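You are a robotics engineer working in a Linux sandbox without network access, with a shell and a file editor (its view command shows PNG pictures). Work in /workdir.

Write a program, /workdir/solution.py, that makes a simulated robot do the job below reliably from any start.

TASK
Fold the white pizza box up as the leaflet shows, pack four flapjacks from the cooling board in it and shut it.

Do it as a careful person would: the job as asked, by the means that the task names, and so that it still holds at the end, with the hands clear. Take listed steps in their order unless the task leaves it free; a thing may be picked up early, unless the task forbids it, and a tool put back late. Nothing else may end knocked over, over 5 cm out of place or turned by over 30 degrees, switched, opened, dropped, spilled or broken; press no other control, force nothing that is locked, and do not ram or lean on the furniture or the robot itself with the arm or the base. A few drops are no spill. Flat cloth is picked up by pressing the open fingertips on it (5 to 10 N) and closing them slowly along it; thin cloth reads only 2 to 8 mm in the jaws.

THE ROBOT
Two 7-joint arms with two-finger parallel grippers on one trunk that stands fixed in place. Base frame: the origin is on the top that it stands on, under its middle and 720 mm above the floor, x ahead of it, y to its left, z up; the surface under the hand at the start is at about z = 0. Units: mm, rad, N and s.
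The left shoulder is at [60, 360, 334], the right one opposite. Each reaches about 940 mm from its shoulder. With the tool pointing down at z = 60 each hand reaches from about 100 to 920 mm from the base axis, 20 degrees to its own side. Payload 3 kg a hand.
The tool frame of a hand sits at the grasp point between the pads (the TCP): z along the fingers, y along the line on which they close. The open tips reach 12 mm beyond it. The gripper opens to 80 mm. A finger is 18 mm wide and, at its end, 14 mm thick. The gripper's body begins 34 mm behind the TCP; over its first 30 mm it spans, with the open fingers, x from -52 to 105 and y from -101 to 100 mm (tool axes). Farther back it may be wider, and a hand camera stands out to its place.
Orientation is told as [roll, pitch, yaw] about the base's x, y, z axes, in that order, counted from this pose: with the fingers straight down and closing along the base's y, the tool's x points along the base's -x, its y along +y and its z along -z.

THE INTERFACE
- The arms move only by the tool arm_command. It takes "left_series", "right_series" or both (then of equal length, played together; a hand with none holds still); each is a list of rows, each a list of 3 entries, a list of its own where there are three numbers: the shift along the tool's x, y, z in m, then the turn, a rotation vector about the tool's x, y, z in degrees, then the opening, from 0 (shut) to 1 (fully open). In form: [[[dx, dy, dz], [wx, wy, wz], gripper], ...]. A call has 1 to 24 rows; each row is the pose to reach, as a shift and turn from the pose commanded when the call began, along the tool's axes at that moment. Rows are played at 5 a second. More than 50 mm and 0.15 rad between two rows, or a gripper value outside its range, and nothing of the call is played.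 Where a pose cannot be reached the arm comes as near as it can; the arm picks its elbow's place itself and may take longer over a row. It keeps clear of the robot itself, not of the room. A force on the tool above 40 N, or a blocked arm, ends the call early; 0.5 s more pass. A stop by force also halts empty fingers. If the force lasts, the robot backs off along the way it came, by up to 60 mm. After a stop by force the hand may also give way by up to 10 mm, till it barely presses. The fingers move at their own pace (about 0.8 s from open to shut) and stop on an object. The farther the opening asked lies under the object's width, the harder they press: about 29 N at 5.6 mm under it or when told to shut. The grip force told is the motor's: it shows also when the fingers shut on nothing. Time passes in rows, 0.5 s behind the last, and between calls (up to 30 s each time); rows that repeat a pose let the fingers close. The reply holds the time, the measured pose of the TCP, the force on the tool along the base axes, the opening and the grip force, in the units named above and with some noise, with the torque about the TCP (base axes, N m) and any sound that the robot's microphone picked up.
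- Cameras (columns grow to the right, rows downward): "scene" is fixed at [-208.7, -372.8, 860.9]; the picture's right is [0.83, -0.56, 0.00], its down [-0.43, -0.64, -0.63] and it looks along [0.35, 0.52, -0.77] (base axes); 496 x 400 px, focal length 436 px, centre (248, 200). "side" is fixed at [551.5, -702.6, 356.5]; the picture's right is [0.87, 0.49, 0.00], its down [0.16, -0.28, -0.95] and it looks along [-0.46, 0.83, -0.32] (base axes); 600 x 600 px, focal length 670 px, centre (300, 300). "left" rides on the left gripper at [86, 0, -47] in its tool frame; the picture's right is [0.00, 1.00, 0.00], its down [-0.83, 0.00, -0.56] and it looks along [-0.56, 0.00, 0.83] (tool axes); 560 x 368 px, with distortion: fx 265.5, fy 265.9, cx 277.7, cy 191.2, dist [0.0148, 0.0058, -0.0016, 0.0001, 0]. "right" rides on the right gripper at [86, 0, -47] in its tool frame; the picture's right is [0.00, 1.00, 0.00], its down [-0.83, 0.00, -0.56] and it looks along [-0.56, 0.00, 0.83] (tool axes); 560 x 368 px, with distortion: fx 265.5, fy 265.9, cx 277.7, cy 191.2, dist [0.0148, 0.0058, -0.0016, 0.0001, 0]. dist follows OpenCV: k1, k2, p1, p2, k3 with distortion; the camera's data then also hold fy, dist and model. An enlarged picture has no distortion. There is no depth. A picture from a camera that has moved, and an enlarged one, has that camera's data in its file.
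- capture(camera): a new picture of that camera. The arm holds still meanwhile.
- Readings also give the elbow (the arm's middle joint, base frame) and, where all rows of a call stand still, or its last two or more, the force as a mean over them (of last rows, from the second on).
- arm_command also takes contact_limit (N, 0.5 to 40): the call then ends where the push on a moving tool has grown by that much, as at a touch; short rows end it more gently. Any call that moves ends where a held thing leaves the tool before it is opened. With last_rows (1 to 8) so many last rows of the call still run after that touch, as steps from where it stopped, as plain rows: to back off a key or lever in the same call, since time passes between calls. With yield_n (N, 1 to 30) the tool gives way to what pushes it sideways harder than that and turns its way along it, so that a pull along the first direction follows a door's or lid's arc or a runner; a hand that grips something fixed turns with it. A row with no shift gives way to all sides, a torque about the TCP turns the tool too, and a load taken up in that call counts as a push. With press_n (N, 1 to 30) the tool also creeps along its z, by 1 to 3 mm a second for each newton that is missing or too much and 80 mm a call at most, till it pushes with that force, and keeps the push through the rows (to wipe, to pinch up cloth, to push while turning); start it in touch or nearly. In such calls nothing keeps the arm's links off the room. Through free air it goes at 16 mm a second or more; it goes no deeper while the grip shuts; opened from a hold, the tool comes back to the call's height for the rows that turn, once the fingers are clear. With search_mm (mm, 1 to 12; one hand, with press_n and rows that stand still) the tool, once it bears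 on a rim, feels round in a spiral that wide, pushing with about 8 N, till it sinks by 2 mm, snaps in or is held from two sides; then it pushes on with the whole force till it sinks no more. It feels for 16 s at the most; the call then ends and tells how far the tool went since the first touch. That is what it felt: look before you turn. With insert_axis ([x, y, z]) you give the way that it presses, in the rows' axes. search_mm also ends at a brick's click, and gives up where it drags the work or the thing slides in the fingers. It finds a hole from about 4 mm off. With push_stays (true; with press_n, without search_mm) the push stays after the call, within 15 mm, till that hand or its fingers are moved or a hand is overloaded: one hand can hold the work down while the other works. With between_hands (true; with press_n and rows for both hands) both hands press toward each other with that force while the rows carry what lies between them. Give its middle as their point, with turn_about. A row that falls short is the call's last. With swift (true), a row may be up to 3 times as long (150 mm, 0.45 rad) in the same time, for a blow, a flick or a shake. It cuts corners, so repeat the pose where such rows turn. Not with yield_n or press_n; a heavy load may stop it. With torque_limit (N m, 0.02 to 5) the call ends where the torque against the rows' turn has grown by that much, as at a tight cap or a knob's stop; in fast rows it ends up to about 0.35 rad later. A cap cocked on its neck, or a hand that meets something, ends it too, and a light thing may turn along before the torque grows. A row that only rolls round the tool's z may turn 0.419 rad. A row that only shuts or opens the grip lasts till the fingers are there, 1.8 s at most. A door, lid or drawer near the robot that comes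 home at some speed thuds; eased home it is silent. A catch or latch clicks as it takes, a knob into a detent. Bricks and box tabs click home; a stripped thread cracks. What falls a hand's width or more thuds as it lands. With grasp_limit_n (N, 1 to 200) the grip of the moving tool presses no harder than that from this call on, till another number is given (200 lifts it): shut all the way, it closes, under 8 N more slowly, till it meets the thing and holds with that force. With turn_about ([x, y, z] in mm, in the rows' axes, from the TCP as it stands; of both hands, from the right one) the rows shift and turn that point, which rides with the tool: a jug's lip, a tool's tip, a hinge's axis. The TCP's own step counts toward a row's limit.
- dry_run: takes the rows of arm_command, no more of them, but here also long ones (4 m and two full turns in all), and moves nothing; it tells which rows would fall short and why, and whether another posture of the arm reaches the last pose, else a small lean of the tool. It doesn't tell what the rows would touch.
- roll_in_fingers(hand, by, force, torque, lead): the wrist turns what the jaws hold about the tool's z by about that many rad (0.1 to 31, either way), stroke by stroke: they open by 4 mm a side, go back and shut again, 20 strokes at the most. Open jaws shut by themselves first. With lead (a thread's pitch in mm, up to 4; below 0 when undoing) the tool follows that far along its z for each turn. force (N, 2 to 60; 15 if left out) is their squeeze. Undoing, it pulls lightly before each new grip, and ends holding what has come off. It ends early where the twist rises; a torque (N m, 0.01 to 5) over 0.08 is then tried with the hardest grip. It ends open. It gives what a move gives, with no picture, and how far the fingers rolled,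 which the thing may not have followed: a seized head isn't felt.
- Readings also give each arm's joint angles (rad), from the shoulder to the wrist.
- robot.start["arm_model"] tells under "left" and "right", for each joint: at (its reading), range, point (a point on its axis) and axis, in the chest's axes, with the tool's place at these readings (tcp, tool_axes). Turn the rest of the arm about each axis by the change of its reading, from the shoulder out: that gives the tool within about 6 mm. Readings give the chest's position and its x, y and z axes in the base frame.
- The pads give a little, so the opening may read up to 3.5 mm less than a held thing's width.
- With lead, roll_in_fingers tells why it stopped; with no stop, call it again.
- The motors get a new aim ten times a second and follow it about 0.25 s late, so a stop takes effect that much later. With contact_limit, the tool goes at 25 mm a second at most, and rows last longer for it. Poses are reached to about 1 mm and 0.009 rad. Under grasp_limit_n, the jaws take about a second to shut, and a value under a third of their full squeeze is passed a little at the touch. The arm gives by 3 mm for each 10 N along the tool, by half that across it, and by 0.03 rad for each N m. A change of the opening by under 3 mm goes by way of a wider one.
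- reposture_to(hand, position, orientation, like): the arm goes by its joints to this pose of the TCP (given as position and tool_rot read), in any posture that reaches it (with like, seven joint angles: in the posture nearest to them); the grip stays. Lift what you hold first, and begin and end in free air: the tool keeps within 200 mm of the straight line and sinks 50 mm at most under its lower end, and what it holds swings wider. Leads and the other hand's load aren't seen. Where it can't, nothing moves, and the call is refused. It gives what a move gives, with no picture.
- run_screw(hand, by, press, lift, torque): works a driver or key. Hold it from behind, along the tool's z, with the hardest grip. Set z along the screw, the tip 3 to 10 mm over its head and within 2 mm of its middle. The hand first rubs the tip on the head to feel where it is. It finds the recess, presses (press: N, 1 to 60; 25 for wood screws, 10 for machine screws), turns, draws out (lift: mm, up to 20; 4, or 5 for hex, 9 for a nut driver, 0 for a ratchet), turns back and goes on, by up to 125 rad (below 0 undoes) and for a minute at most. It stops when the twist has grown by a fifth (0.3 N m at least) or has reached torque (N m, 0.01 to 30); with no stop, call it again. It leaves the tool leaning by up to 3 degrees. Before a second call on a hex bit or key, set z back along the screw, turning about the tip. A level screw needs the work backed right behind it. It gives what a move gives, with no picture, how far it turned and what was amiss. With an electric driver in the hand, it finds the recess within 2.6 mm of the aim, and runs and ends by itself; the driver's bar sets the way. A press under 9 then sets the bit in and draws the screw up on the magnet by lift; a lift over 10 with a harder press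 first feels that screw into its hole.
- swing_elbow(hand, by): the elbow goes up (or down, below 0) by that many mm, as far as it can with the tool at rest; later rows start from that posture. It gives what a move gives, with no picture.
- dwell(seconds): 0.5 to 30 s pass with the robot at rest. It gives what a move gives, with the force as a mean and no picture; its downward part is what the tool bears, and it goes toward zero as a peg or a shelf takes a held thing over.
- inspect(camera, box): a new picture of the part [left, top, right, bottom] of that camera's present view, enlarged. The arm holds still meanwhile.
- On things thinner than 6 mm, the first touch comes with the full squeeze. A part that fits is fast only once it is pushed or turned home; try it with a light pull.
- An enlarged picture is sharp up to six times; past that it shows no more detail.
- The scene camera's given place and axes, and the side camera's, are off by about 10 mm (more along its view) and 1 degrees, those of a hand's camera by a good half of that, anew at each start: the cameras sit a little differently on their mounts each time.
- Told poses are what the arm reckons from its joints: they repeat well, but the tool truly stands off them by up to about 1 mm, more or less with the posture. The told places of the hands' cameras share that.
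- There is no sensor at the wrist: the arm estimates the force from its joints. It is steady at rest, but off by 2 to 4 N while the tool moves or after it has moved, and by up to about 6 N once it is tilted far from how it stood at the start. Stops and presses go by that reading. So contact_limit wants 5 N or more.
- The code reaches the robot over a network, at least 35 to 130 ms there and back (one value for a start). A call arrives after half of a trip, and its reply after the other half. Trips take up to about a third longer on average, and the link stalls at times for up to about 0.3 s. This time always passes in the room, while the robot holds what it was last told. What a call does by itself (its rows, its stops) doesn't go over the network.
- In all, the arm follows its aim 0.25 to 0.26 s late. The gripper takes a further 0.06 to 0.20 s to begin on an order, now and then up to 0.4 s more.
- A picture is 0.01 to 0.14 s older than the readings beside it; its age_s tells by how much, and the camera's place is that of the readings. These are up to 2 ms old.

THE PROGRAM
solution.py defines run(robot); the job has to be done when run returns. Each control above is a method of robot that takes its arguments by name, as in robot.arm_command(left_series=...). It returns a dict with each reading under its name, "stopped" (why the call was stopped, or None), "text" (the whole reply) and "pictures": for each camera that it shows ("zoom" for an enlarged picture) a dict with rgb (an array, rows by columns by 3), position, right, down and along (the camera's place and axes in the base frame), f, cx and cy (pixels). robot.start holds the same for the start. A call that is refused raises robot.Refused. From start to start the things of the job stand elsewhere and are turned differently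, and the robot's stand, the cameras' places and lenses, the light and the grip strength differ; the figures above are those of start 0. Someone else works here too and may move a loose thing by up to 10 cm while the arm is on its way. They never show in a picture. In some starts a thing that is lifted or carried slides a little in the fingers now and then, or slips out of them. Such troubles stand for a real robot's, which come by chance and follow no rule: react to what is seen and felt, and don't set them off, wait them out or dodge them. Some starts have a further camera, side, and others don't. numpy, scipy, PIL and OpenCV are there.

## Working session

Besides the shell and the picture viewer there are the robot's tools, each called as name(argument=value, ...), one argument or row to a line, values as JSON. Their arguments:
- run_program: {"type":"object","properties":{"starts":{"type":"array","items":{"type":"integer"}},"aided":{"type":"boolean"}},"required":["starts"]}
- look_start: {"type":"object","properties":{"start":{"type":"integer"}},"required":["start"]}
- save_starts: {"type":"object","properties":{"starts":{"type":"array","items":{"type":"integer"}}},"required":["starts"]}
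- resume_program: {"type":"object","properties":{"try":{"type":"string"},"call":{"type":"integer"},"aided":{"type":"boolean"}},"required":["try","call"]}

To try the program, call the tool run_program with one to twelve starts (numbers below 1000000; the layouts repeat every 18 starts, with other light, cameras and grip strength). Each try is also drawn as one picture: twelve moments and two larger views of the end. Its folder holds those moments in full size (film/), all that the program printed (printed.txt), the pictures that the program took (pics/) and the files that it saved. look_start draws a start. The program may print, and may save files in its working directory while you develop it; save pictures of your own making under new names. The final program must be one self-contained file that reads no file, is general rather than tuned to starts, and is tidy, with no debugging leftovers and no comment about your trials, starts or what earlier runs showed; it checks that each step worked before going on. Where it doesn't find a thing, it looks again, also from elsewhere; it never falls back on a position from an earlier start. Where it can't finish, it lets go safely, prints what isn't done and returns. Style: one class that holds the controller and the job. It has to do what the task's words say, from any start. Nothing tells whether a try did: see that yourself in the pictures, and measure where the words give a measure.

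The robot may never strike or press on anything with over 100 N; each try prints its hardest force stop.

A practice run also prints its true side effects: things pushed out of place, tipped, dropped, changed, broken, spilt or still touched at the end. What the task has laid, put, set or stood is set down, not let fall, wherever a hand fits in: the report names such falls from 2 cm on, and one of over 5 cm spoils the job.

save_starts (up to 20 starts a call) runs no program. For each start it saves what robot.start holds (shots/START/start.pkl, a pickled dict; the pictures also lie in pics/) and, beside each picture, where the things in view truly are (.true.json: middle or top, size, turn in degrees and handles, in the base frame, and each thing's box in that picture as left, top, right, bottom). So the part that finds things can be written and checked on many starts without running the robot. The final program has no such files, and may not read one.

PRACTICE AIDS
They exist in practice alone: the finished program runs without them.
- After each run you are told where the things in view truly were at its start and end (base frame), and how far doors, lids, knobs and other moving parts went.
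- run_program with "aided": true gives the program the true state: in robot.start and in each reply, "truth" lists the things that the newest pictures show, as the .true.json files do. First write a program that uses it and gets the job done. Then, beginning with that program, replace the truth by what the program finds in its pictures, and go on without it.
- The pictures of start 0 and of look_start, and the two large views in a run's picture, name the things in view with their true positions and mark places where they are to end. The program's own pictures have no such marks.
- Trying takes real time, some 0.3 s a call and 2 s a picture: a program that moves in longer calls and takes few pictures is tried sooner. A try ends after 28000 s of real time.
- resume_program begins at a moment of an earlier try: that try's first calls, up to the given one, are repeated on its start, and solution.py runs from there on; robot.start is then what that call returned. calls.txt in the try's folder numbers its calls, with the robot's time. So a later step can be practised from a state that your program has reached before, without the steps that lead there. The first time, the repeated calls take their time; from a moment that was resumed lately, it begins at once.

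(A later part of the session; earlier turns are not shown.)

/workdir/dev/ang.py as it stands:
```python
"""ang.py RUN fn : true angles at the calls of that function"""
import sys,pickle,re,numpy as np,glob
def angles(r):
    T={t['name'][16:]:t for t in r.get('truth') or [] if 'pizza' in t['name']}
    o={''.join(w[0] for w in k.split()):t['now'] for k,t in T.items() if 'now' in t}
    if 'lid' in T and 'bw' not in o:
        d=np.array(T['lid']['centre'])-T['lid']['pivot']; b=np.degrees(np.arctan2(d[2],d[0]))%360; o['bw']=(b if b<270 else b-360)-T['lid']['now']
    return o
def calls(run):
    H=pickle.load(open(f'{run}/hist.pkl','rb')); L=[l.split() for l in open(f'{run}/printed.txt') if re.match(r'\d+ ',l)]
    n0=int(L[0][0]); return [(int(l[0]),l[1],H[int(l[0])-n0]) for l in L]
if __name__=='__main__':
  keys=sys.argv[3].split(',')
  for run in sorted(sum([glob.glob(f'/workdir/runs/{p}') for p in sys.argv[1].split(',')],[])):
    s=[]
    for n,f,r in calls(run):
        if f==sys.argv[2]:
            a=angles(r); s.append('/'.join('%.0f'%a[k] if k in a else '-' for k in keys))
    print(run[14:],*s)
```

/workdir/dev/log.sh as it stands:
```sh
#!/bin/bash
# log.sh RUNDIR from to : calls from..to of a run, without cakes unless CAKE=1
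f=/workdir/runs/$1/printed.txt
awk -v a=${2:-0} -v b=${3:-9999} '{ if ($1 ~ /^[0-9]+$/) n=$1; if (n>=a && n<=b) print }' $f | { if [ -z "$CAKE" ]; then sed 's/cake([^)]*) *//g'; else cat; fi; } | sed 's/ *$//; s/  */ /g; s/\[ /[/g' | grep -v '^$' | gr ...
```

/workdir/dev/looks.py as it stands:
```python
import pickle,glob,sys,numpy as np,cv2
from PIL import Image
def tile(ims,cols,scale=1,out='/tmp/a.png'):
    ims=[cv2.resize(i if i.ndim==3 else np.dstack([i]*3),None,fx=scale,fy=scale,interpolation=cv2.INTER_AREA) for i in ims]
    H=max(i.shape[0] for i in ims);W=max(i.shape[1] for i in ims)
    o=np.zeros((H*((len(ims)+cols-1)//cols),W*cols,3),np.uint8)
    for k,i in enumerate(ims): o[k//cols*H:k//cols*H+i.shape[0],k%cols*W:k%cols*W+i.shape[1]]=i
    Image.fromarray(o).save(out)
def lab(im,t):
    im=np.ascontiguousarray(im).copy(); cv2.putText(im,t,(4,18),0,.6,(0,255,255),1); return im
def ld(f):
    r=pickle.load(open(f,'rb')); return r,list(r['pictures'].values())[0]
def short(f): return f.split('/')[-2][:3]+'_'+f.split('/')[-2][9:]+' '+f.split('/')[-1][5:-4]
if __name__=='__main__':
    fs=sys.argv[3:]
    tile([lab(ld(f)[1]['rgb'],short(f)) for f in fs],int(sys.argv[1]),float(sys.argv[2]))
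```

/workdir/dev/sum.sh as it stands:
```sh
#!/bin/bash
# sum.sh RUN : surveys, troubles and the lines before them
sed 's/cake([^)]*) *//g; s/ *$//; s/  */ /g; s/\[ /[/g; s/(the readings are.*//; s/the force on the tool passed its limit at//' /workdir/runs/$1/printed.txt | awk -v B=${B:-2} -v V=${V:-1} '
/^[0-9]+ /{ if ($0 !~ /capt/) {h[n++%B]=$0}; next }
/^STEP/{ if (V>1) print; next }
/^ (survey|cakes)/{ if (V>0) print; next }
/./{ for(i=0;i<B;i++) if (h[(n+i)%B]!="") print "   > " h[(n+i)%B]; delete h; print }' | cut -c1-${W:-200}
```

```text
truly, at the start (base frame, mm): white pizza box middle [188.0, -117.0, 2.0], turned -91.0 degrees; flapjack middle [98.0, 226.0, 19.0], turned -84.0 degrees; white pizza box inside top [190.0, -117.0, 3.0], turned -91.0 degrees; flapjack middle [202.0, 226.0, 19.0], turned -91.0 degrees; flapjack middle [202.0, 134.0, 19.0], turned -83.0 degrees; flapjack middle [98.0, 134.0, 19.0], turned -87.0 degrees; leaflet middle [460.0, 299.0, 133.0], turned -95.0 degrees; light switch middle [739.0, 550.0, 430.0], turned to 8.0 degrees (shut -8.0, open 8.0); white pizza box left lid wing middle [389.0, -34.0, 2.0], turned to 0.0 degrees (shut 90.0, open 0.0); white pizza box lid flap middle [475.0, -122.0, 2.0], turned to 0.0 degrees (shut 90.0, open 0.0); white pizza box lid middle [384.0, -120.0, 2.0], turned to 0.0 degrees (shut 90.0, open 0.0); white pizza box left back ear middle [290.0, -23.0, 2.0], turned to 0.0 degrees (shut 90.0, open 0.0); white pizza box right lid wing middle [385.0, -207.0, 2.0], turned to 0.0 degrees (shut 90.0, open 0.0); white pizza box back wall middle [289.0, -118.0, 2.0], turned to -0.0 degrees (shut 90.0, open 0.0); white pizza box right back ear middle [286.0, -214.0, 2.0], turned to 0.0 degrees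 (shut 90.0, open 0.0); white pizza box left side middle [190.0, -21.0, 2.0], turned to 0.0 degrees (shut 90.0, open 0.0)
truly, at the end (base frame, mm): white pizza box middle [343.0, -104.0, 2.0], turned -90.0 degrees; flapjack middle [306.0, -135.0, 14.0], turned -90.0 degrees; white pizza box inside top [345.0, -104.0, 3.0], turned -90.0 degrees; flapjack middle [214.0, 55.0, 11.0], turned -90.0 degrees; flapjack middle [98.0, 134.0, 19.0], turned -87.0 degrees; flapjack middle [98.0, 226.0, 19.0], turned -84.0 degrees; white pizza box left front ear middle [264.0, -51.0, 21.0], turned to 89.5 degrees (shut 90.0, open 0.0); cooling board middle [150.0, 180.0, 4.0], turned -90.0 degrees; white pizza box left side middle [343.0, -27.0, 21.0], turned to 88.7 degrees (shut 90.0, open 0.0); white pizza box wall top middle [264.0, -105.0, 40.0], turned to 84.8 degrees (shut 90.0, open 0.0); white pizza box front wall middle [261.0, -105.0, 21.0], turned to 89.2 degrees (shut 90.0, open 0.0); white pizza box inner wall middle [268.0, -105.0, 21.0], turned to 94.0 degrees (shut 90.0, open 0.0); white pizza box right front ear middle [265.0, -158.0, 21.0], turned to 89.5 degrees (shut 90.0, open 0.0); white pizza box left back ear middle [421.0, -49.0, 21.0], turned to 89.5 degrees (shut 90.0, open 0.0); light switch middle [739.0, 550.0, 430.0], turned to 8.0 degrees (shut -8.0, open 8.0); white pizza box right side middle [343.0, -181.0, 21.0], turned to 89.8 degrees (shut 90.0, open 0.0)
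truly, parts that move: light switch turns from -8 (shut) to 8 (open) degrees: 8 at the start, 8 to 8 on the way, 8 at the end; white pizza box left lid wing turns from 90 (shut) to 0 (open) degrees: 0 at the start, -0.2 to 96.7 on the way, 56.3 at the end; white pizza box lid flap turns from 90 (shut) to 0 (open) degrees: 0 at the start, -4.3 to 105.2 on the way, 57.6 at the end; white pizza box lid turns from 90 (shut) to 0 (open) degrees: 0 at the start, -0.5 to 24.4 on the way, 8.5 at the end; white pizza box left back ear turns from 90 (shut) to 0 (open) degrees: 0 at the start, -31.8 to 152.9 on the way, 89.5 at the end; white pizza box right lid wing turns from 90 (shut) to 0 (open) degrees: 0 at the start, -0.4 to 95.4 on the way, 55.4 at the end; white pizza box back wall turns from 90 (shut) to 0 (open) degrees: -0 at the start, -0.6 to 45 on the way, 31.5 at the end; white pizza box right back ear turns from 90 (shut) to 0 (open) degrees: 0 at the start, -44.6 to 147.6 on the way, 87 at the end

start 46: the program ran to its end; ended at 833 s after 410 calls; force stops 1, the hardest at 40 N; side effects: none; picture: runs/094_start46/film.png
truly, at the start (base frame, mm): white pizza box middle [159.0, -128.0, 2.0], turned -92.0 degrees; flapjack middle [98.0, 134.0, 19.0], turned -87.0 degrees; white pizza box inside top [160.0, -128.0, 3.0], turned -92.0 degrees; flapjack middle [202.0, 134.0, 19.0], turned -83.0 degrees; flapjack middle [202.0, 226.0, 19.0], turned -91.0 degrees; flapjack middle [98.0, 226.0, 19.0], turned -84.0 degrees; leaflet middle [459.0, 318.0, 133.0], turned -96.0 degrees; white pizza box lid flap middle [446.0, -136.0, 2.0], turned to 0.0 degrees (shut 90.0, open 0.0); light switch middle [739.0, 550.0, 430.0], turned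 to 8.0 degrees (shut -8.0, open 8.0); white pizza box left lid wing middle [360.0, -47.0, 2.0], turned to 0.0 degrees (shut 90.0, open 0.0); white pizza box lid middle [355.0, -133.0, 2.0], turned to 0.0 degrees (shut 90.0, open 0.0)
truly, at the end (base frame, mm): white pizza box middle [349.0, -170.0, 2.0], turned -92.0 degrees; flapjack middle [311.0, -199.0, 14.0], turned -92.0 degrees; white pizza box inside top [351.0, -171.0, 3.0], turned -92.0 degrees; flapjack middle [313.0, -140.0, 14.0], turned -92.0 degrees; flapjack middle [386.0, -143.0, 14.0], turned -93.0 degrees; white pizza box lid middle [354.0, -171.0, 38.0], turned to 91.4 degrees (shut 90.0, open 0.0); white pizza box left lid wing middle [354.0, -98.0, 24.0], turned to 87.0 degrees (shut 90.0, open 0.0); white pizza box wall top middle [271.0, -168.0, 40.0], turned to 87.0 degrees (shut 90.0, open 0.0); white pizza box left side middle [352.0, -94.0, 21.0], turned to 89.8 degrees (shut 90.0, open 0.0); white pizza box left back ear middle [429.0, -118.0, 20.0], turned to 89.9 degrees (shut 90.0, open 0.0); white pizza box back wall middle [431.0, -173.0, 21.0], turned to 89.7 degrees (shut 90.0, open 0.0); white pizza box lid flap middle [278.0, -168.0, 22.0], turned to 88.7 degrees (shut 90.0, open 0.0); white pizza box inner wall middle [274.0, -168.0, 21.0], turned to 91.9 degrees (shut 90.0, open 0.0); white pizza box right lid wing middle [350.0, -243.0, 24.0], turned to 87.0 degrees (shut 90.0, open 0.0); white pizza box left front ear middle [272.0, -115.0, 20.0], turned to 89.5 degrees (shut 90.0, open 0.0); white pizza box front wall middle [267.0, -168.0, 21.0], turned to 89.2 degrees (shut 90.0, open 0.0)
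truly, parts that move: white pizza box lid flap turns from 90 (shut) to 0 (open) degrees: 0 at the start, -10.2 to 105.1 on the way, 88.7 at the end; light switch turns from -8 (shut) to 8 (open) degrees: 8 at the start, 8 to 8 on the way, 8 at the end; white pizza box left lid wing turns from 90 (shut) to 0 (open) degrees: 0 at the start, -0.5 to 97.1 on the way, 87 at the end; white pizza box lid turns from 90 (shut) to 0 (open) degrees: 0 at the start, -0.5 to 91.4 on the way, 91.4 at the end; white pizza box left back ear turns from 90 (shut) to 0 (open) degrees: 0 at the start, -43.8 to 153.4 on the way, 89.9 at the end; white pizza box back wall turns from 90 (shut) to 0 (open) degrees: -0 at the start, -0.9 to 90.7 on the way, 89.7 at the end; white pizza box right lid wing turns from 90 (shut) to 0 (open) degrees: 0 at the start, 0 to 94.5 on the way, 87 at the end; white pizza box right back ear turns from 90 (shut) to 0 (open) degrees: 0 at the start, -48 to 148.3 on the way, 89.5 at the end

start 47: the program ran to its end; ended at 749 s after 365 calls; force stops 1, the hardest at 40 N; side effects: none; picture: runs/094_start47/film.png
truly, at the start (base frame, mm): white pizza box middle [201.0, -111.0, 2.0], turned -90.0 degrees; flapjack middle [202.0, 226.0, 19.0], turned -91.0 degrees; white pizza box inside top [203.0, -111.0, 3.0], turned -90.0 degrees; flapjack middle [98.0, 226.0, 19.0], turned -84.0 degrees; flapjack middle [202.0, 134.0, 19.0], turned -83.0 degrees; flapjack middle [98.0, 134.0, 19.0], turned -87.0 degrees; light switch middle [739.0, 550.0, 430.0], turned to 8.0 degrees (shut -8.0, open 8.0); leaflet middle [453.0, 307.0, 133.0], turned -91.0 degrees; white pizza box lid flap middle [488.0, -109.0, 2.0], turned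 to 0.0 degrees (shut 90.0, open 0.0); white pizza box left lid wing middle [399.0, -23.0, 2.0], turned to 0.0 degrees (shut 90.0, open 0.0); white pizza box lid middle [397.0, -110.0, 2.0], turned to 0.0 degrees (shut 90.0, open 0.0); white pizza box right lid wing middle [401.0, -196.0, 2.0], turned to 0.0 degrees (shut 90.0, open 0.0)
truly, at the end (base frame, mm): white pizza box middle [350.0, -171.0, 2.0], turned -92.0 degrees; flapjack middle [311.0, -204.0, 14.0], turned -86.0 degrees; white pizza box inside top [351.0, -171.0, 3.0], turned -92.0 degrees; flapjack middle [313.0, -143.0, 14.0], turned -91.0 degrees; flapjack middle [386.0, -202.0, 14.0], turned -92.0 degrees; flapjack middle [387.0, -143.0, 14.0], turned -91.0 degrees; white pizza box lid middle [355.0, -171.0, 38.0], turned to 91.2 degrees (shut 90.0, open 0.0); white pizza box left lid wing middle [354.0, -98.0, 24.0], turned to 86.9 degrees (shut 90.0, open 0.0); white pizza box wall top middle [271.0, -169.0, 40.0], turned to 86.3 degrees (shut 90.0, open 0.0); white pizza box left side middle [352.0, -94.0, 21.0], turned to 89.4 degrees (shut 90.0, open 0.0); white pizza box left back ear middle [429.0, -118.0, 21.0], turned to 89.5 degrees (shut 90.0, open 0.0); white pizza box back wall middle [431.0, -173.0, 21.0], turned to 89.9 degrees (shut 90.0, open 0.0); white pizza box lid flap middle [278.0, -169.0, 22.0], turned to 89.0 degrees (shut 90.0, open 0.0); white pizza box inner wall middle [275.0, -169.0, 21.0], turned to 92.6 degrees (shut 90.0, open 0.0); white pizza box right lid wing middle [350.0, -244.0, 24.0], turned to 87.0 degrees (shut 90.0, open 0.0); white pizza box left front ear middle [273.0, -116.0, 21.0], turned to 89.5 degrees (shut 90.0, open 0.0)
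truly, parts that move: light switch turns from -8 (shut) to 8 (open) degrees: 8 at the start, 8 to 8 on the way, 8 at the end; white pizza box lid flap turns from 90 (shut) to 0 (open) degrees: 0 at the start, 0 to 105.1 on the way, 89 at the end; white pizza box left lid wing turns from 90 (shut) to 0 (open) degrees: 0 at the start, -0.4 to 96.6 on the way, 86.9 at the end; white pizza box lid turns from 90 (shut) to 0 (open) degrees: 0 at the start, -0.5 to 91.2 on the way, 91.2 at the end; white pizza box right lid wing turns from 90 (shut) to 0 (open) degrees: 0 at the start, -0.1 to 95.6 on the way, 87 at the end; white pizza box back wall turns from 90 (shut) to 0 (open) degrees: -0 at the start, -0.7 to 90.7 on the way, 89.9 at the end; white pizza box left back ear turns from 90 (shut) to 0 (open) degrees: 0 at the start, -37.9 to 151.7 on the way, 89.5 at the end; white pizza box right back ear turns from 90 (shut) to 0 (open) degrees: 0 at the start, -51.7 to 149.6 on the way, 89.5 at the end

start 48: the program ran to its end; ended at 696 s after 322 calls; force stops 0; side effects: none; picture: runs/094_start48/film.png
truly, at the start (base frame, mm): white pizza box middle [166.0, -126.0, 2.0], turned -92.0 degrees; flapjack middle [202.0, 134.0, 19.0], turned -83.0 degrees; white pizza box inside top [168.0, -126.0, 3.0], turned -92.0 degrees; flapjack middle [98.0, 134.0, 19.0], turned -87.0 degrees; flapjack middle [202.0, 226.0, 19.0], turned -91.0 degrees; flapjack middle [98.0, 226.0, 19.0], turned -84.0 degrees; light switch middle [739.0, 550.0, 430.0], turned to 8.0 degrees (shut -8.0, open 8.0); leaflet middle [460.0, 295.0, 133.0], turned -98.0 degrees; white pizza box lid flap middle [454.0, -134.0, 2.0], turned to 0.0 degrees (shut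 90.0, open 0.0); white pizza box left lid wing middle [368.0, -46.0, 2.0], turned to 0.0 degrees (shut 90.0, open 0.0)
truly, at the end (base frame, mm): white pizza box middle [352.0, -171.0, 2.0], turned -91.0 degrees; flapjack middle [313.0, -201.0, 14.0], turned -91.0 degrees; white pizza box inside top [354.0, -171.0, 3.0], turned -91.0 degrees; flapjack middle [315.0, -140.0, 14.0], turned -91.0 degrees; flapjack middle [388.0, -142.0, 14.0], turned -92.0 degrees; white pizza box lid middle [357.0, -171.0, 38.0], turned to 91.2 degrees (shut 90.0, open 0.0); white pizza box left lid wing middle [356.0, -98.0, 24.0], turned to 86.8 degrees (shut 90.0, open 0.0); white pizza box wall top middle [273.0, -169.0, 40.0], turned to 82.8 degrees (shut 90.0, open 0.0); white pizza box left side middle [354.0, -94.0, 21.0], turned to 88.9 degrees (shut 90.0, open 0.0); white pizza box left back ear middle [431.0, -118.0, 21.0], turned to 89.5 degrees (shut 90.0, open 0.0); white pizza box back wall middle [434.0, -173.0, 21.0], turned to 89.6 degrees (shut 90.0, open 0.0); white pizza box lid flap middle [281.0, -170.0, 23.0], turned to 88.9 degrees (shut 90.0, open 0.0); white pizza box inner wall middle [277.0, -170.0, 22.0], turned to 96.0 degrees (shut 90.0, open 0.0); white pizza box left front ear middle [275.0, -116.0, 21.0], turned to 89.5 degrees (shut 90.0, open 0.0); white pizza box right lid wing middle [353.0, -244.0, 24.0], turned to 87.0 degrees (shut 90.0, open 0.0); white pizza box front wall middle [270.0, -169.0, 21.0], turned to 89.2 degrees (shut 90.0, open 0.0)
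truly, parts that move: light switch turns from -8 (shut) to 8 (open) degrees: 8 at the start, 8 to 8 on the way, 8 at the end; white pizza box lid flap turns from 90 (shut) to 0 (open) degrees: 0 at the start, 0 to 104.9 on the way, 88.9 at the end; white pizza box left lid wing turns from 90 (shut) to 0 (open) degrees: 0 at the start, -0.1 to 96.5 on the way, 86.8 at the end; white pizza box lid turns from 90 (shut) to 0 (open) degrees: 0 at the start, -0.5 to 91.2 on the way, 91.2 at the end; white pizza box left back ear turns from 90 (shut) to 0 (open) degrees: 0 at the start, -28.3 to 151.8 on the way, 89.5 at the end; white pizza box back wall turns from 90 (shut) to 0 (open) degrees: -0 at the start, -0.5 to 90.7 on the way, 89.6 at the end; white pizza box right lid wing turns from 90 (shut) to 0 (open) degrees: 0 at the start, -0.1 to 95.7 on the way, 87 at the end; white pizza box right back ear turns from 90 (shut) to 0 (open) degrees: 0 at the start, -51.9 to 149.2 on the way, 89.5 at the end

start 49: the program ran to its end; ended at 707 s after 327 calls; force stops 0; side effects: none; picture: runs/094_start49/film.png
truly, at the start (base frame, mm): white pizza box middle [158.0, -113.0, 2.0], turned -88.0 degrees; flapjack middle [202.0, 134.0, 19.0], turned -83.0 degrees; white pizza box inside top [160.0, -113.0, 3.0], turned -88.0 degrees; flapjack middle [98.0, 134.0, 19.0], turned -87.0 degrees; flapjack middle [98.0, 226.0, 19.0], turned -84.0 degrees; flapjack middle [202.0, 226.0, 19.0], turned -91.0 degrees; leaflet middle [458.0, 313.0, 133.0], turned -95.0 degrees; white pizza box lid flap middle [445.0, -105.0, 2.0], turned to 0.0 degrees (shut 90.0, open 0.0); white pizza box left lid wing middle [354.0, -21.0, 2.0], turned to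 0.0 degrees (shut 90.0, open 0.0); white pizza box lid middle [354.0, -108.0, 2.0], turned to 0.0 degrees (shut 90.0, open 0.0)
truly, at the end (base frame, mm): white pizza box middle [352.0, -173.0, 2.0], turned -93.0 degrees; flapjack middle [313.0, -200.0, 14.0], turned -94.0 degrees; white pizza box inside top [353.0, -173.0, 3.0], turned -93.0 degrees; flapjack middle [316.0, -144.0, 14.0], turned -92.0 degrees; flapjack middle [386.0, -205.0, 14.0], turned -93.0 degrees; flapjack middle [389.0, -145.0, 14.0], turned -94.0 degrees; white pizza box lid middle [357.0, -174.0, 38.0], turned to 90.9 degrees (shut 90.0, open 0.0); white pizza box left lid wing middle [358.0, -101.0, 24.0], turned to 86.8 degrees (shut 90.0, open 0.0); white pizza box wall top middle [273.0, -169.0, 40.0], turned to 83.6 degrees (shut 90.0, open 0.0); white pizza box left side middle [355.0, -97.0, 21.0], turned to 88.9 degrees (shut 90.0, open 0.0); white pizza box left back ear middle [433.0, -122.0, 21.0], turned to 89.6 degrees (shut 90.0, open 0.0); white pizza box back wall middle [433.0, -177.0, 21.0], turned to 90.0 degrees (shut 90.0, open 0.0); white pizza box lid flap middle [281.0, -170.0, 23.0], turned to 89.3 degrees (shut 90.0, open 0.0); white pizza box inner wall middle [277.0, -170.0, 22.0], turned to 95.3 degrees (shut 90.0, open 0.0); white pizza box right lid wing middle [351.0, -246.0, 24.0], turned to 87.0 degrees (shut 90.0, open 0.0); white pizza box left front ear middle [276.0, -116.0, 21.0], turned to 89.5 degrees (shut 90.0, open 0.0)
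truly, parts that move: white pizza box lid flap turns from 90 (shut) to 0 (open) degrees: 0 at the start, 0 to 105.2 on the way, 89.3 at the end; white pizza box left lid wing turns from 90 (shut) to 0 (open) degrees: 0 at the start, 0 to 96.2 on the way, 86.8 at the end; white pizza box lid turns from 90 (shut) to 0 (open) degrees: 0 at the start, -0.5 to 90.9 on the way, 90.9 at the end; white pizza box back wall turns from 90 (shut) to 0 (open) degrees: -0 at the start, -0.6 to 90.6 on the way, 90 at the end; white pizza box left back ear turns from 90 (shut) to 0 (open) degrees: 0 at the start, -28.5 to 153.3 on the way, 89.6 at the end; white pizza box right lid wing turns from 90 (shut) to 0 (open) degrees: 0 at the start, -0.5 to 96 on the way, 87 at the end; white pizza box right back ear turns from 90 (shut) to 0 (open) degrees: 0 at the start, -45.3 to 149.3 on the way, 89.5 at the end; white pizza box left side turns from 90 (shut) to 0 (open) degrees: 0 at the start, 0 to 146.5 on the way, 88.9 at the end

start 50: the program ran to its end; ended at 686 s after 319 calls; force stops 0; side effects: none; picture: runs/094_start50/film.png
truly, at the start (base frame, mm): white pizza box middle [148.0, -130.0, 2.0], turned -84.0 degrees; flapjack middle [98.0, 226.0, 19.0], turned -84.0 degrees; white pizza box inside top [150.0, -129.0, 3.0], turned -84.0 degrees; flapjack middle [202.0, 134.0, 19.0], turned -83.0 degrees; flapjack middle [98.0, 134.0, 19.0], turned -87.0 degrees; flapjack middle [202.0, 226.0, 19.0], turned -91.0 degrees; leaflet middle [466.0, 284.0, 133.0], turned -88.0 degrees; white pizza box lid flap middle [434.0, -98.0, 2.0], turned to 0.0 degrees (shut 90.0, open 0.0); white pizza box left lid wing middle [337.0, -22.0, 2.0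], turned to 0.0 degrees (shut 90.0, open 0.0); white pizza box lid middle [343.0, -108.0, 2.0], turned to 0.0 degrees (shut 90.0, open 0.0); white pizza box right lid wing middle [355.0, -194.0, 2.0], turned to 0.0 degrees (shut 90.0, open 0.0); white pizza box left back ear middle [237.0, -24.0, 2.0], turned to 0.0 degrees (shut 90.0, open 0.0); white pizza box back wall middle [249.0, -119.0, 2.0], turned to -0.0 degrees (shut 90.0, open 0.0)
truly, at the end (base frame, mm): white pizza box middle [350.0, -171.0, 2.0], turned -93.0 degrees; flapjack middle [310.0, -200.0, 14.0], turned -92.0 degrees; white pizza box inside top [352.0, -171.0, 3.0], turned -93.0 degrees; flapjack middle [314.0, -140.0, 14.0], turned -92.0 degrees; flapjack middle [384.0, -204.0, 14.0], turned -93.0 degrees; flapjack middle [387.0, -143.0, 14.0], turned -93.0 degrees; white pizza box lid middle [355.0, -171.0, 38.0], turned to 91.2 degrees (shut 90.0, open 0.0); white pizza box left lid wing middle [356.0, -98.0, 24.0], turned to 86.9 degrees (shut 90.0, open 0.0); white pizza box wall top middle [272.0, -167.0, 40.0], turned to 83.1 degrees (shut 90.0, open 0.0); white pizza box left side middle [354.0, -94.0, 21.0], turned to 89.2 degrees (shut 90.0, open 0.0); white pizza box left back ear middle [431.0, -120.0, 21.0], turned to 90.0 degrees (shut 90.0, open 0.0); white pizza box back wall middle [432.0, -175.0, 21.0], turned to 89.6 degrees (shut 90.0, open 0.0); white pizza box lid flap middle [279.0, -168.0, 23.0], turned to 88.8 degrees (shut 90.0, open 0.0); white pizza box inner wall middle [275.0, -168.0, 22.0], turned to 95.8 degrees (shut 90.0, open 0.0); white pizza box right lid wing middle [350.0, -244.0, 24.0], turned to 87.0 degrees (shut 90.0, open 0.0); white pizza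 box left front ear middle [274.0, -114.0, 21.0], turned to 89.5 degrees (shut 90.0, open 0.0)
truly, parts that move: white pizza box lid flap turns from 90 (shut) to 0 (open) degrees: 0 at the start, -2.1 to 104.7 on the way, 88.8 at the end; white pizza box left lid wing turns from 90 (shut) to 0 (open) degrees: 0 at the start, -0.3 to 96.8 on the way, 86.9 at the end; white pizza box lid turns from 90 (shut) to 0 (open) degrees: 0 at the start, -0.5 to 91.2 on the way, 91.2 at the end; white pizza box right lid wing turns from 90 (shut) to 0 (open) degrees: 0 at the start, -0.4 to 95.9 on the way, 87 at the end; white pizza box left back ear turns from 90 (shut) to 0 (open) degrees: 0 at the start, -36.8 to 154.3 on the way, 90 at the end; white pizza box back wall turns from 90 (shut) to 0 (open) degrees: -0 at the start, -0.8 to 90.7 on the way, 89.6 at the end; white pizza box right back ear turns from 90 (shut) to 0 (open) degrees: 0 at the start, -47.3 to 149.5 on the way, 89.5 at the end; white pizza box left side turns from 90 (shut) to 0 (open) degrees: 0 at the start, -0.1 to 148.3 on the way, 89.2 at the end

start 51: the program ran to its end; ended at 686 s after 323 calls; force stops 0; side effects: none; picture: runs/094_start51/film.png
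truly, at the start (base frame, mm): white pizza box middle [169.0, -132.0, 2.0], turned -86.0 degrees; flapjack middle [202.0, 226.0, 19.0], turned -91.0 degrees; white pizza box inside top [170.0, -132.0, 3.0], turned -86.0 degrees; flapjack middle [98.0, 135.0, 19.0], turned -87.0 degrees; flapjack middle [202.0, 134.0, 19.0], turned -83.0 degrees; flapjack middle [98.0, 227.0, 19.0], turned -84.0 degrees; leaflet middle [434.0, 290.0, 133.0], turned -89.0 degrees; light switch middle [739.0, 550.0, 430.0], turned to 8.0 degrees (shut -8.0, open 8.0); white pizza box left lid wing middle [362.0, -34.0, 2.0], turned to 0.0 degrees (shut 90.0, open 0.0); white pizza box lid flap middle [456.0, -115.0, 2.0], turned to 0.0 degrees (shut 90.0, open 0.0); white pizza box lid middle [365.0, -120.0, 2.0], turned to 0.0 degrees (shut 90.0, open 0.0); white pizza box left back ear middle [263.0, -31.0, 2.0], turned to 0.0 degrees (shut 90.0, open 0.0); white pizza box right lid wing middle [373.0, -206.0, 2.0], turned to 0.0 degrees (shut 90.0, open 0.0); white pizza box back wall middle [269.0, -126.0, 2.0], turned to -0.0 degrees (shut 90.0, open 0.0); white pizza box right back ear middle [274.0, -221.0, 2.0], turned to 0.0 degrees (shut 90.0, open 0.0)
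truly, at the end (base frame, mm): white pizza box middle [351.0, -171.0, 2.0], turned -92.0 degrees; flapjack middle [313.0, -200.0, 14.0], turned -92.0 degrees; white pizza box inside top [353.0, -171.0, 3.0], turned -92.0 degrees; flapjack middle [315.0, -140.0, 14.0], turned -92.0 degrees; flapjack middle [389.0, -144.0, 14.0], turned -92.0 degrees; white pizza box lid middle [356.0, -171.0, 38.0], turned to 91.4 degrees (shut 90.0, open 0.0); white pizza box left lid wing middle [357.0, -98.0, 24.0], turned to 86.9 degrees (shut 90.0, open 0.0); white pizza box wall top middle [273.0, -168.0, 40.0], turned to 84.7 degrees (shut 90.0, open 0.0); white pizza box left side middle [354.0, -94.0, 21.0], turned to 89.2 degrees (shut 90.0, open 0.0); white pizza box left back ear middle [432.0, -119.0, 21.0], turned to 89.5 degrees (shut 90.0, open 0.0); white pizza box back wall middle [433.0, -174.0, 21.0], turned to 89.5 degrees (shut 90.0, open 0.0); white pizza box lid flap middle [280.0, -168.0, 22.0], turned to 88.6 degrees (shut 90.0, open 0.0); white pizza box inner wall middle [276.0, -168.0, 21.0], turned to 94.2 degrees (shut 90.0, open 0.0); white pizza box right lid wing middle [351.0, -244.0, 24.0], turned to 87.0 degrees (shut 90.0, open 0.0); white pizza box left front ear middle [275.0, -115.0, 21.0], turned to 89.5 degrees (shut 90.0, open 0.0); white pizza box front wall middle [269.0, -168.0, 21.0], turned to 89.2 degrees (shut 90.0, open 0.0)
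truly, parts that move: light switch turns from -8 (shut) to 8 (open) degrees: 8 at the start, 8 to 8 on the way, 8 at the end; white pizza box left lid wing turns from 90 (shut) to 0 (open) degrees: 0 at the start, -0.3 to 96.9 on the way, 86.9 at the end; white pizza box lid flap turns from 90 (shut) to 0 (open) degrees: 0 at the start, 0 to 105.2 on the way, 88.6 at the end; white pizza box lid turns from 90 (shut) to 0 (open) degrees: 0 at the start, -0.5 to 91.4 on the way, 91.4 at the end; white pizza box left back ear turns from 90 (shut) to 0 (open) degrees: 0 at the start, -35.1 to 151.8 on the way, 89.5 at the end; white pizza box right lid wing turns from 90 (shut) to 0 (open) degrees: 0 at the start, 0 to 95.7 on the way, 87 at the end; white pizza box back wall turns from 90 (shut) to 0 (open) degrees: -0 at the start, -0.7 to 90.6 on the way, 89.5 at the end; white pizza box right back ear turns from 90 (shut) to 0 (open) degrees: 0 at the start, -44.9 to 150 on the way, 89.5 at the end

start 52: the program ran to its end; ended at 772 s after 356 calls; force stops 1, the hardest at 40 N; side effects: none; picture: runs/094_start52/film.png
truly, at the start (base frame, mm): white pizza box middle [134.0, -128.0, 2.0], turned -88.0 degrees; flapjack middle [48.0, 134.0, 19.0], turned -87.0 degrees; white pizza box inside top [136.0, -128.0, 3.0], turned -88.0 degrees; flapjack middle [48.0, 226.0, 19.0], turned -84.0 degrees; flapjack middle [152.0, 226.0, 19.0], turned -91.0 degrees; flapjack middle [152.0, 134.0, 19.0], turned -83.0 degrees; leaflet middle [429.0, 296.0, 133.0], turned -81.0 degrees; white pizza box lid flap middle [421.0, -119.0, 2.0], turned to 0.0 degrees (shut 90.0, open 0.0); white pizza box left lid wing middle [330.0, -36.0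, 2.0], turned to 0.0 degrees (shut 90.0, open 0.0); white pizza box lid middle [330.0, -122.0, 2.0], turned to 0.0 degrees (shut 90.0, open 0.0); white pizza box right lid wing middle [335.0, -208.0, 2.0], turned to 0.0 degrees (shut 90.0, open 0.0); white pizza box left back ear middle [231.0, -30.0, 2.0], turned to 0.0 degrees (shut 90.0, open 0.0); white pizza box back wall middle [235.0, -125.0, 2.0], turned to -0.0 degrees (shut 90.0, open 0.0)
truly, at the end (base frame, mm): white pizza box middle [350.0, -171.0, 2.0], turned -92.0 degrees; flapjack middle [312.0, -201.0, 14.0], turned -92.0 degrees; white pizza box inside top [352.0, -171.0, 3.0], turned -92.0 degrees; flapjack middle [314.0, -140.0, 14.0], turned -92.0 degrees; flapjack middle [385.0, -204.0, 14.0], turned -93.0 degrees; flapjack middle [387.0, -144.0, 14.0], turned -93.0 degrees; white pizza box lid middle [355.0, -171.0, 38.0], turned to 91.0 degrees (shut 90.0, open 0.0); white pizza box left lid wing middle [355.0, -98.0, 24.0], turned to 86.9 degrees (shut 90.0, open 0.0); white pizza box wall top middle [271.0, -168.0, 40.0], turned to 86.0 degrees (shut 90.0, open 0.0); white pizza box left side middle [353.0, -94.0, 21.0], turned to 89.2 degrees (shut 90.0, open 0.0); white pizza box left back ear middle [430.0, -118.0, 21.0], turned to 89.6 degrees (shut 90.0, open 0.0); white pizza box back wall middle [432.0, -173.0, 21.0], turned to 90.0 degrees (shut 90.0, open 0.0); white pizza box lid flap middle [279.0, -168.0, 22.0], turned to 89.2 degrees (shut 90.0, open 0.0); white pizza box inner wall middle [275.0, -168.0, 21.0], turned to 92.9 degrees (shut 90.0, open 0.0); white pizza box right lid wing middle [350.0, -244.0, 24.0], turned to 86.8 degrees (shut 90.0, open 0.0); white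 pizza box left front ear middle [273.0, -115.0, 21.0], turned to 89.5 degrees (shut 90.0, open 0.0)
truly, parts that move: white pizza box lid flap turns from 90 (shut) to 0 (open) degrees: 0 at the start, 0 to 105.3 on the way, 89.2 at the end; white pizza box left lid wing turns from 90 (shut) to 0 (open) degrees: 0 at the start, -0.1 to 96.5 on the way, 86.9 at the end; white pizza box lid turns from 90 (shut) to 0 (open) degrees: 0 at the start, -0.5 to 91 on the way, 91 at the end; white pizza box right lid wing turns from 90 (shut) to 0 (open) degrees: 0 at the start, -0.1 to 96.3 on the way, 86.8 at the end; white pizza box left back ear turns from 90 (shut) to 0 (open) degrees: 0 at the start, -39.4 to 152.4 on the way, 89.6 at the end; white pizza box back wall turns from 90 (shut) to 0 (open) degrees: -0 at the start, -0.9 to 90.7 on the way, 90 at the end; white pizza box right back ear turns from 90 (shut) to 0 (open) degrees: 0 at the start, -35.8 to 145.9 on the way, 89.5 at the end; white pizza box left side turns from 90 (shut) to 0 (open) degrees: 0 at the start, -0.1 to 148.9 on the way, 89.2 at the end

start 53: the program ran to its end; ended at 694 s after 320 calls; force stops 0; side effects: none; picture: runs/094_start53/film.png
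truly, at the start (base frame, mm): white pizza box middle [223.0, -135.0, 2.0], turned -89.0 degrees; flapjack middle [202.0, 134.0, 19.0], turned -83.0 degrees; white pizza box inside top [225.0, -135.0, 3.0], turned -89.0 degrees; flapjack middle [98.0, 134.0, 19.0], turned -87.0 degrees; flapjack middle [98.0, 226.0, 19.0], turned -84.0 degrees; flapjack middle [202.0, 226.0, 19.0], turned -91.0 degrees; leaflet middle [457.0, 317.0, 133.0], turned -97.0 degrees; white pizza box lid flap middle [510.0, -130.0, 2.0], turned to 0.0 degrees (shut 90.0, open 0.0); white pizza box left lid wing middle [421.0, -45.0, 2.0], turned to 0.0 degrees (shut 90.0, open 0.0); white pizza box lid middle [419.0, -132.0, 2.0], turned to 0.0 degrees (shut 90.0, open 0.0); white pizza box right lid wing middle [423.0, -218.0, 2.0], turned to 0.0 degrees (shut 90.0, open 0.0); white pizza box left back ear middle [321.0, -38.0, 2.0], turned to 0.0 degrees (shut 90.0, open 0.0); white pizza box back wall middle [324.0, -133.0, 2.0], turned to -0.0 degrees (shut 90.0, open 0.0); white pizza box right back ear middle [324.0, -228.0, 2.0], turned to 0.0 degrees (shut 90.0, open 0.0); white pizza box left side middle [222.0, -39.0, 2.0], turned to 0.0 degrees (shut 90.0, open 0.0)
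truly, at the end (base frame, mm): white pizza box middle [352.0, -171.0, 2.0], turned -91.0 degrees; flapjack middle [315.0, -200.0, 14.0], turned -91.0 degrees; white pizza box inside top [354.0, -171.0, 3.0], turned -91.0 degrees; flapjack middle [316.0, -143.0, 14.0], turned -89.0 degrees; flapjack middle [388.0, -202.0, 14.0], turned -92.0 degrees; flapjack middle [390.0, -143.0, 14.0], turned -92.0 degrees; white pizza box lid middle [358.0, -171.0, 38.0], turned to 91.4 degrees (shut 90.0, open 0.0); white pizza box left lid wing middle [357.0, -98.0, 24.0], turned to 86.9 degrees (shut 90.0, open 0.0); white pizza box wall top middle [274.0, -169.0, 40.0], turned to 85.3 degrees (shut 90.0, open 0.0); white pizza box left side middle [354.0, -94.0, 21.0], turned to 89.3 degrees (shut 90.0, open 0.0); white pizza box left back ear middle [432.0, -118.0, 21.0], turned to 89.7 degrees (shut 90.0, open 0.0); white pizza box back wall middle [434.0, -173.0, 21.0], turned to 89.7 degrees (shut 90.0, open 0.0); white pizza box lid flap middle [281.0, -170.0, 22.0], turned to 88.7 degrees (shut 90.0, open 0.0); white pizza box inner wall middle [278.0, -170.0, 21.0], turned to 93.6 degrees (shut 90.0, open 0.0); white pizza box right lid wing middle [354.0, -244.0, 24.0], turned to 87.0 degrees (shut 90.0, open 0.0); white pizza box left front ear middle [275.0, -116.0, 21.0], turned to 89.5 degrees (shut 90.0, open 0.0)
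truly, parts that move: white pizza box lid flap turns from 90 (shut) to 0 (open) degrees: 0 at the start, -1.5 to 105.1 on the way, 88.7 at the end; white pizza box left lid wing turns from 90 (shut) to 0 (open) degrees: 0 at the start, 0 to 96.7 on the way, 86.9 at the end; white pizza box lid turns from 90 (shut) to 0 (open) degrees: 0 at the start, -0.5 to 91.4 on the way, 91.4 at the end; white pizza box right lid wing turns from 90 (shut) to 0 (open) degrees: 0 at the start, -0.4 to 95.2 on the way, 87 at the end; white pizza box left back ear turns from 90 (shut) to 0 (open) degrees: 0 at the start, -40.8 to 152.5 on the way, 89.7 at the end; white pizza box back wall turns from 90 (shut) to 0 (open) degrees: -0 at the start, -0.6 to 90.7 on the way, 89.7 at the end; white pizza box right back ear turns from 90 (shut) to 0 (open) degrees: 0 at the start, -48.1 to 148.1 on the way, 89.5 at the end; white pizza box left side turns from 90 (shut) to 0 (open) degrees: 0 at the start, -0.1 to 149.3 on the way, 89.3 at the end
```

```bash
cd /workdir/dev; for s in 42 43 44 45 46 47 48 49 50 51 52 53; do echo "== $s $(grep 'cakes in' ../runs/094_start$s/printed.txt | tail -1 | grep -o '\[' | wc -l)"; V=0 B=1 W=150 ./sum.sh 094_start$s; done
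```

```text
== 42 4
   > 184 pick t447 R[-140.8 238.5 70.4] F[-2 0 -2] w79.7
pack flapjack 1: the flapjack is no longer where it was seen
   > 254 put t540 R[-128.6 148.2 56.1] F[-2 0 2] w33.5 stopped in row 11 (right hand): the held thing left the tool; the commanded pose is now the mea
pack flapjack 3: the flapjack didn't come along: stopped in row 11 (right hand): the held thing left the tool; the commanded pose is now the measured 
== 43 4
   > 51 fold_over t109 R[49.7 -109.5 32.7] F[1 -3 -2] w0.0 BOX(322,-106,4 y1 t2) rs=35 stopped in row 10 (left hand):  40 N 
fold the right side up: the right hand was held up: stopped in row 10 (left hand):  40 N 
   > 70 fold_over t136 R[49.9 -126.1 12.9] F[2 1 0] w4.6 stopped in row 2 (right hand):  40 N 
fold the right side up: the right hand was held up: stopped in row 2 (right hand):  40 N 
   > 226 pick t496 R[-140.1 240.6 69.6] F[1 1 -1] w80.0
pack flapjack 1: the flapjack is no longer where it was seen
== 44 4
== 45 1
   > 209 put t472 R[-43. 121.7 62.7] F[0 0 2] w34.0 stopped in row 14 (right hand): the held thing left the tool; the commanded pose is now the measur
pack flapjack 2: the flapjack didn't come along: stopped in row 14 (right hand): the held thing left the tool; the commanded pose is now the measured 
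   > 225 pick t488 R[-130.5 166. 33.2] F[0 0 1] w55.0 TOUCH4
pack flapjack 2: a finger came down on something
   > 241 pick t504 R[-130.2 166.5 33.1] F[1 -1 1] w54.8 TOUCH4
pack flapjack 2: a finger came down on something
   > 257 pick t521 R[-130.5 166. 33. ] F[1 0 3] w55.0 TOUCH4
pack flapjack 2: a finger came down on something
   > 261 back_off t526 L[158.6 723.5 439.5] F[-1 1 -1] w24.4
Not done: pack flapjack 2
== 46 4
   > 29 fold_over t58 L[-30.1 108.6 33.5] F[-1 0 -2] w0.0 BOX(322,-121,2 y1 t0) ls=23 rs=1 stopped in row 10 (right hand):  40 N 
fold the left side up: the left hand was held up: stopped in row 10 (right hand):  40 N 
   > 163 click_tabs repo t349 R[109.6 -90. 109.9] F[1 -1 0] w0.0
roll the front wall and click its tabs: the left hand doesn't hold the rolled wall: its jaws read 2.7 mm
== 47 4
   > 108 raise_front t248 L[-175.1 -0.5 12.7] F[2 0 0] w0.0 BOX(328,-114,2 y0 t0) head pan, tilt: [-0.07, 1.234] / stopped in row 3 (left hand):  40 N
roll the front wall and click its tabs: the left hand was held up: stopped in row 3 (left hand):  40 N 
   > 213 put t480 R[-92.2 135.6 58.5] F[-1 0 2] w33.6 head pan, tilt: [-0.07, 1.234] / stopped in row 8 (right hand): the held thing left the tool; th
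pack flapjack 1: the flapjack didn't come along: stopped in row 8 (right hand): the held thing left the tool; the commanded pose is now the measured o
== 48 4
== 49 4
== 50 4
== 51 4
== 52 4
   > 120 roll_front t284 L[-77.2 44. 18.4] F[0 -2 0] w9.2 fw=90 iw=107 wt=73 stopped in row 2 (right hand):  40 N 
roll the front wall and click its tabs: the left hand was held up: stopped in row 2 (right hand):  40 N 
== 53 4
```

```bash
cd /workdir/dev; CAKE=1 W=170 ./log.sh 094_start45 208 226 | grep -v "survey\|back_off"; python3 looks.py 2 1.0 ../runs/094_start45/look_21[6-9]_cakes* ../runs/094_start45/look_22*pick*
```

```text
208 put t468 R[-139.6 330.3 54.7] F[1 1 0] w50.4 cake(-139,329,49 y0 t0)
209 put t472 R[-43. 121.7 62.7] F[0 0 2] w34.0 cake(-128,158,11 y0 t0) stopped in row 14 (right hand): the held thing left the tool; the commanded pose is now the measure
pack flapjack 2: the flapjack didn't come along: stopped in row 14 (right hand): the held thing left the tool; the commanded pose is now the measured one
 cakes in [-38.5 -31.4 -0.4]
217 cakes_outsi t482 R[-142.7 204.3 190.2] F[0 -1 0] w80.0
 cakes [98.5 134.8 8. 3.4] [98.5 227.1 8. 6.5] [211.5 61. 8. 86.8]
219 pack t483 R[-117.4 174.5 130.3] F[1 0 1] w80.0
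220 pack repo t484 R[-117.4 174.5 120.5] F[1 0 1] w80.0
221 dry False
222 pick t485 R[-130.2 165.7 69.9] F[1 2 2] w80.0
224 pick t487 R[-130.5 166.7 43.8] F[0 0 0] w55.0
225 pick t488 R[-130.5 166. 33.2] F[0 0 1] w55.0 TOUCH4
pack flapjack 2: a finger came down on something
```

View /tmp/a.png

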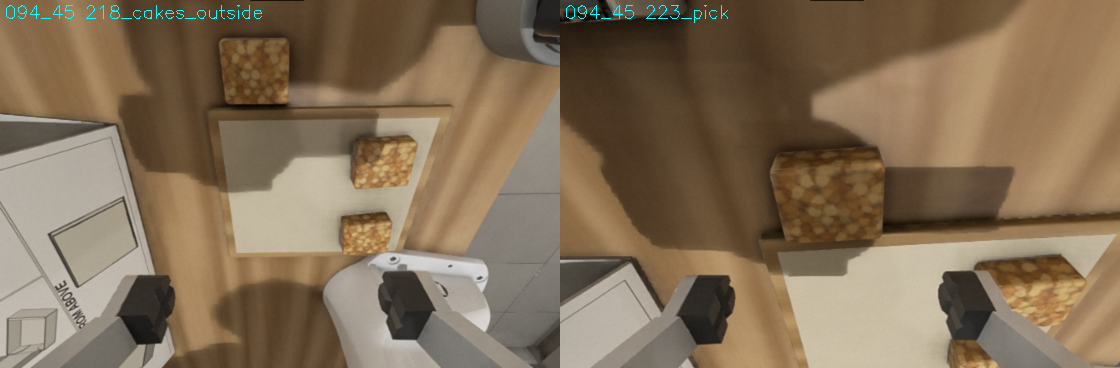

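```bash
cd /workdir/dev; W=130 ./log.sh 094_start43 46 52 ; W=130 ./log.sh 094_start43 67 70; echo; W=130 ./log.sh 094_start46 22 30; echo; W=130 ./log.sh 094_start46 146 161; cat > /tmp/q.py <<'E'
import sys; sys.path.insert(0,'/workdir/dev')
from ang import *
np.set_printoptions(precision=0,suppress=True)
for run in sorted(glob.glob('/workdir/runs/094_*')):
    C=calls(run); o=[]
    for i,(n,f,r) in enumerate(C):
        if f in('fold_over','raise_front') and C[i-1][1]!=f:
            seg=[c[2] for c in C[i:i+14] if c[1] in (f,'roll_front')]; seg=seg[:6] if f=='fold_over' else seg
            g=lambda r,h:np.linalg.norm(r.get(h+'_mean force',r[h+'_ft_force']))
            o.append('%.0f/%.0f'%tuple(max(g(r,h) for r in seg) for h in('left','right')))
    print(run[-2:],*o)
E
python3 /tmp/q.py
```

```text
46 hold t98 L[10.4 37.1 16. ] F[-6 8 25] w63.6
47 fold_over t100 R[50. -127. 13.1] F[2 0 0] w0.0 BOX(322,-114,1 y1 t0)
48 fold_over t102 R[50.8 -123.4 13. ] F[1 -19 2] w0.0
49 fold_over t104 R[51.6 -107.6 43.4] F[1 -18 14] w0.0 rs=52
50 fold_over t107 R[50.3 -120.6 15.2] F[-1 -6 0] w0.0 rs=23
51 fold_over t109 R[49.7 -109.5 32.7] F[1 -3 -2] w0.0 BOX(322,-106,4 y1 t2) rs=35 stopped in row 10 (left hand): the force on the 
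fold the right side up: the right hand was held up: stopped in row 10 (left hand): the force on the tool passed its limit at 40 N 
52 back_off t111 R[49.7 -109.5 32.8] F[0 -3 -1] w0.0
67 hold t131 L[10.2 37.7 16.1] F[-3 2 10] w63.5
68 hold t133 L[10.4 37.4 15.8] F[-5 7 25] w63.5
69 fold_over t135 R[50.2 -127.2 13. ] F[2 1 -3] w0.0
70 fold_over t136 R[49.9 -126.1 12.9] F[2 1 0] w4.6 stopped in row 2 (right hand): the force on the tool passed its limit at 40 N 
fold the right side up: the right hand was held up: stopped in row 2 (right hand): the force on the tool passed its limit at 40 N 

22 fold_left_s t44 L[-30.3 129.1 90.8] F[0 1 -1] w0.0
23 fold_left_s repo t46 L[-30.4 128.6 79.9] F[-1 1 -2] w0.0
24 fold_over t48 L[-29.9 127.5 13.3] F[-1 1 -1] w0.0
25 fold_over t49 L[-29.9 126.5 12.8] F[-1 1 -1] w0.0
26 fold_over t51 L[-30.5 122.3 12.8] F[0 17 4] w0.0
27 fold_over t53 L[-31.8 107.5 42.4] F[-6 20 11] w0.0 ls=49
28 fold_over t56 L[-30.4 119.1 14.6] F[0 5 -1] w0.0 ls=22
29 fold_over t58 L[-30.1 108.6 33.5] F[-1 0 -2] w0.0 BOX(322,-121,2 y1 t0) ls=23 rs=1 stopped in row 10 (right hand): the force on
fold the left side up: the left hand was held up: stopped in row 10 (right hand): the force on the tool passed its limit at 40 N (
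30 back_off t60 R[21.6 -51. 17. ] F[0 -2 1] w63.8

146 roll_front t319 L[-70.1 44.6 23.9] F[0 2 -1] w25.5
147 roll_front t321 L[-68.8 43.8 18.1] F[0 1 1] w32.7 fw=8
148 roll_front t322 L[-72. 43.9 17.9] F[2 1 1] w20.5
149 roll_front t323 L[-73.1 44.3 17.5] F[3 1 0] w16.0 lfe=84
150 roll_front t324 L[-76.5 44.5 18.6] F[3 1 -1] w9.9 fw=10
151 roll_front t326 L[-75.5 44. 19. ] F[4 0 -1] w2.7 fw=15 lfe=90
152 let_go t327 R[56. -11.5 86.4] F[0 0 -1] w63.5 BOX(323,-109,2 y0 t0)
153 click_tabs t330 R[90.1 -100.8 111. ] F[0 1 -1] w0.0
154 click_tabs repo t334 R[59.9 -100.3 110.4] F[1 0 -1] w0.0
155 click_tabs t335 R[-78.3 -100.2 90.1] F[1 0 -1] w0.0
156 click_tabs repo t337 R[-78.3 -79.7 80.2] F[0 -1 -1] w0.0
157 click_tabs t337 R[-78.4 -63.2 60.1] F[0 -1 -2] w0.0
158 click_tabs t340 R[-78.2 -59.3 51.4] F[0 3 16] w0.0 rs=88
159 click_tabs t341 L[-76.6 43.9 18.2] F[0 0 1] w10.6 BOX(321,-108,3 y2 t1) fw=13 rfe=81 rs=90
160 click_tabs t342 L[-76.7 43.9 18.3] F[-1 1 0] w2.7 BOX(323,-111,2 y1 t0) rfe=79
161 let_go t344 R[-78.3 -60.5 105.4] F[0 0 -1] w0.0
42 20/30 29/25 15/33
43 21/29 30/23 27/3 29/19 12/30
44 23/30 30/20 13/31
45 20/28 30/20 13/31
46 23/27 12/29 29/20 11/30 8/32
47 20/29 31/24 2/29 13/29
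48 21/29 30/23 12/31
49 20/30 29/23 14/31
50 21/30 30/22 11/31
51 20/30 28/20 13/31
52 19/29 30/19 15/30
53 20/29 30/22 13/30
```

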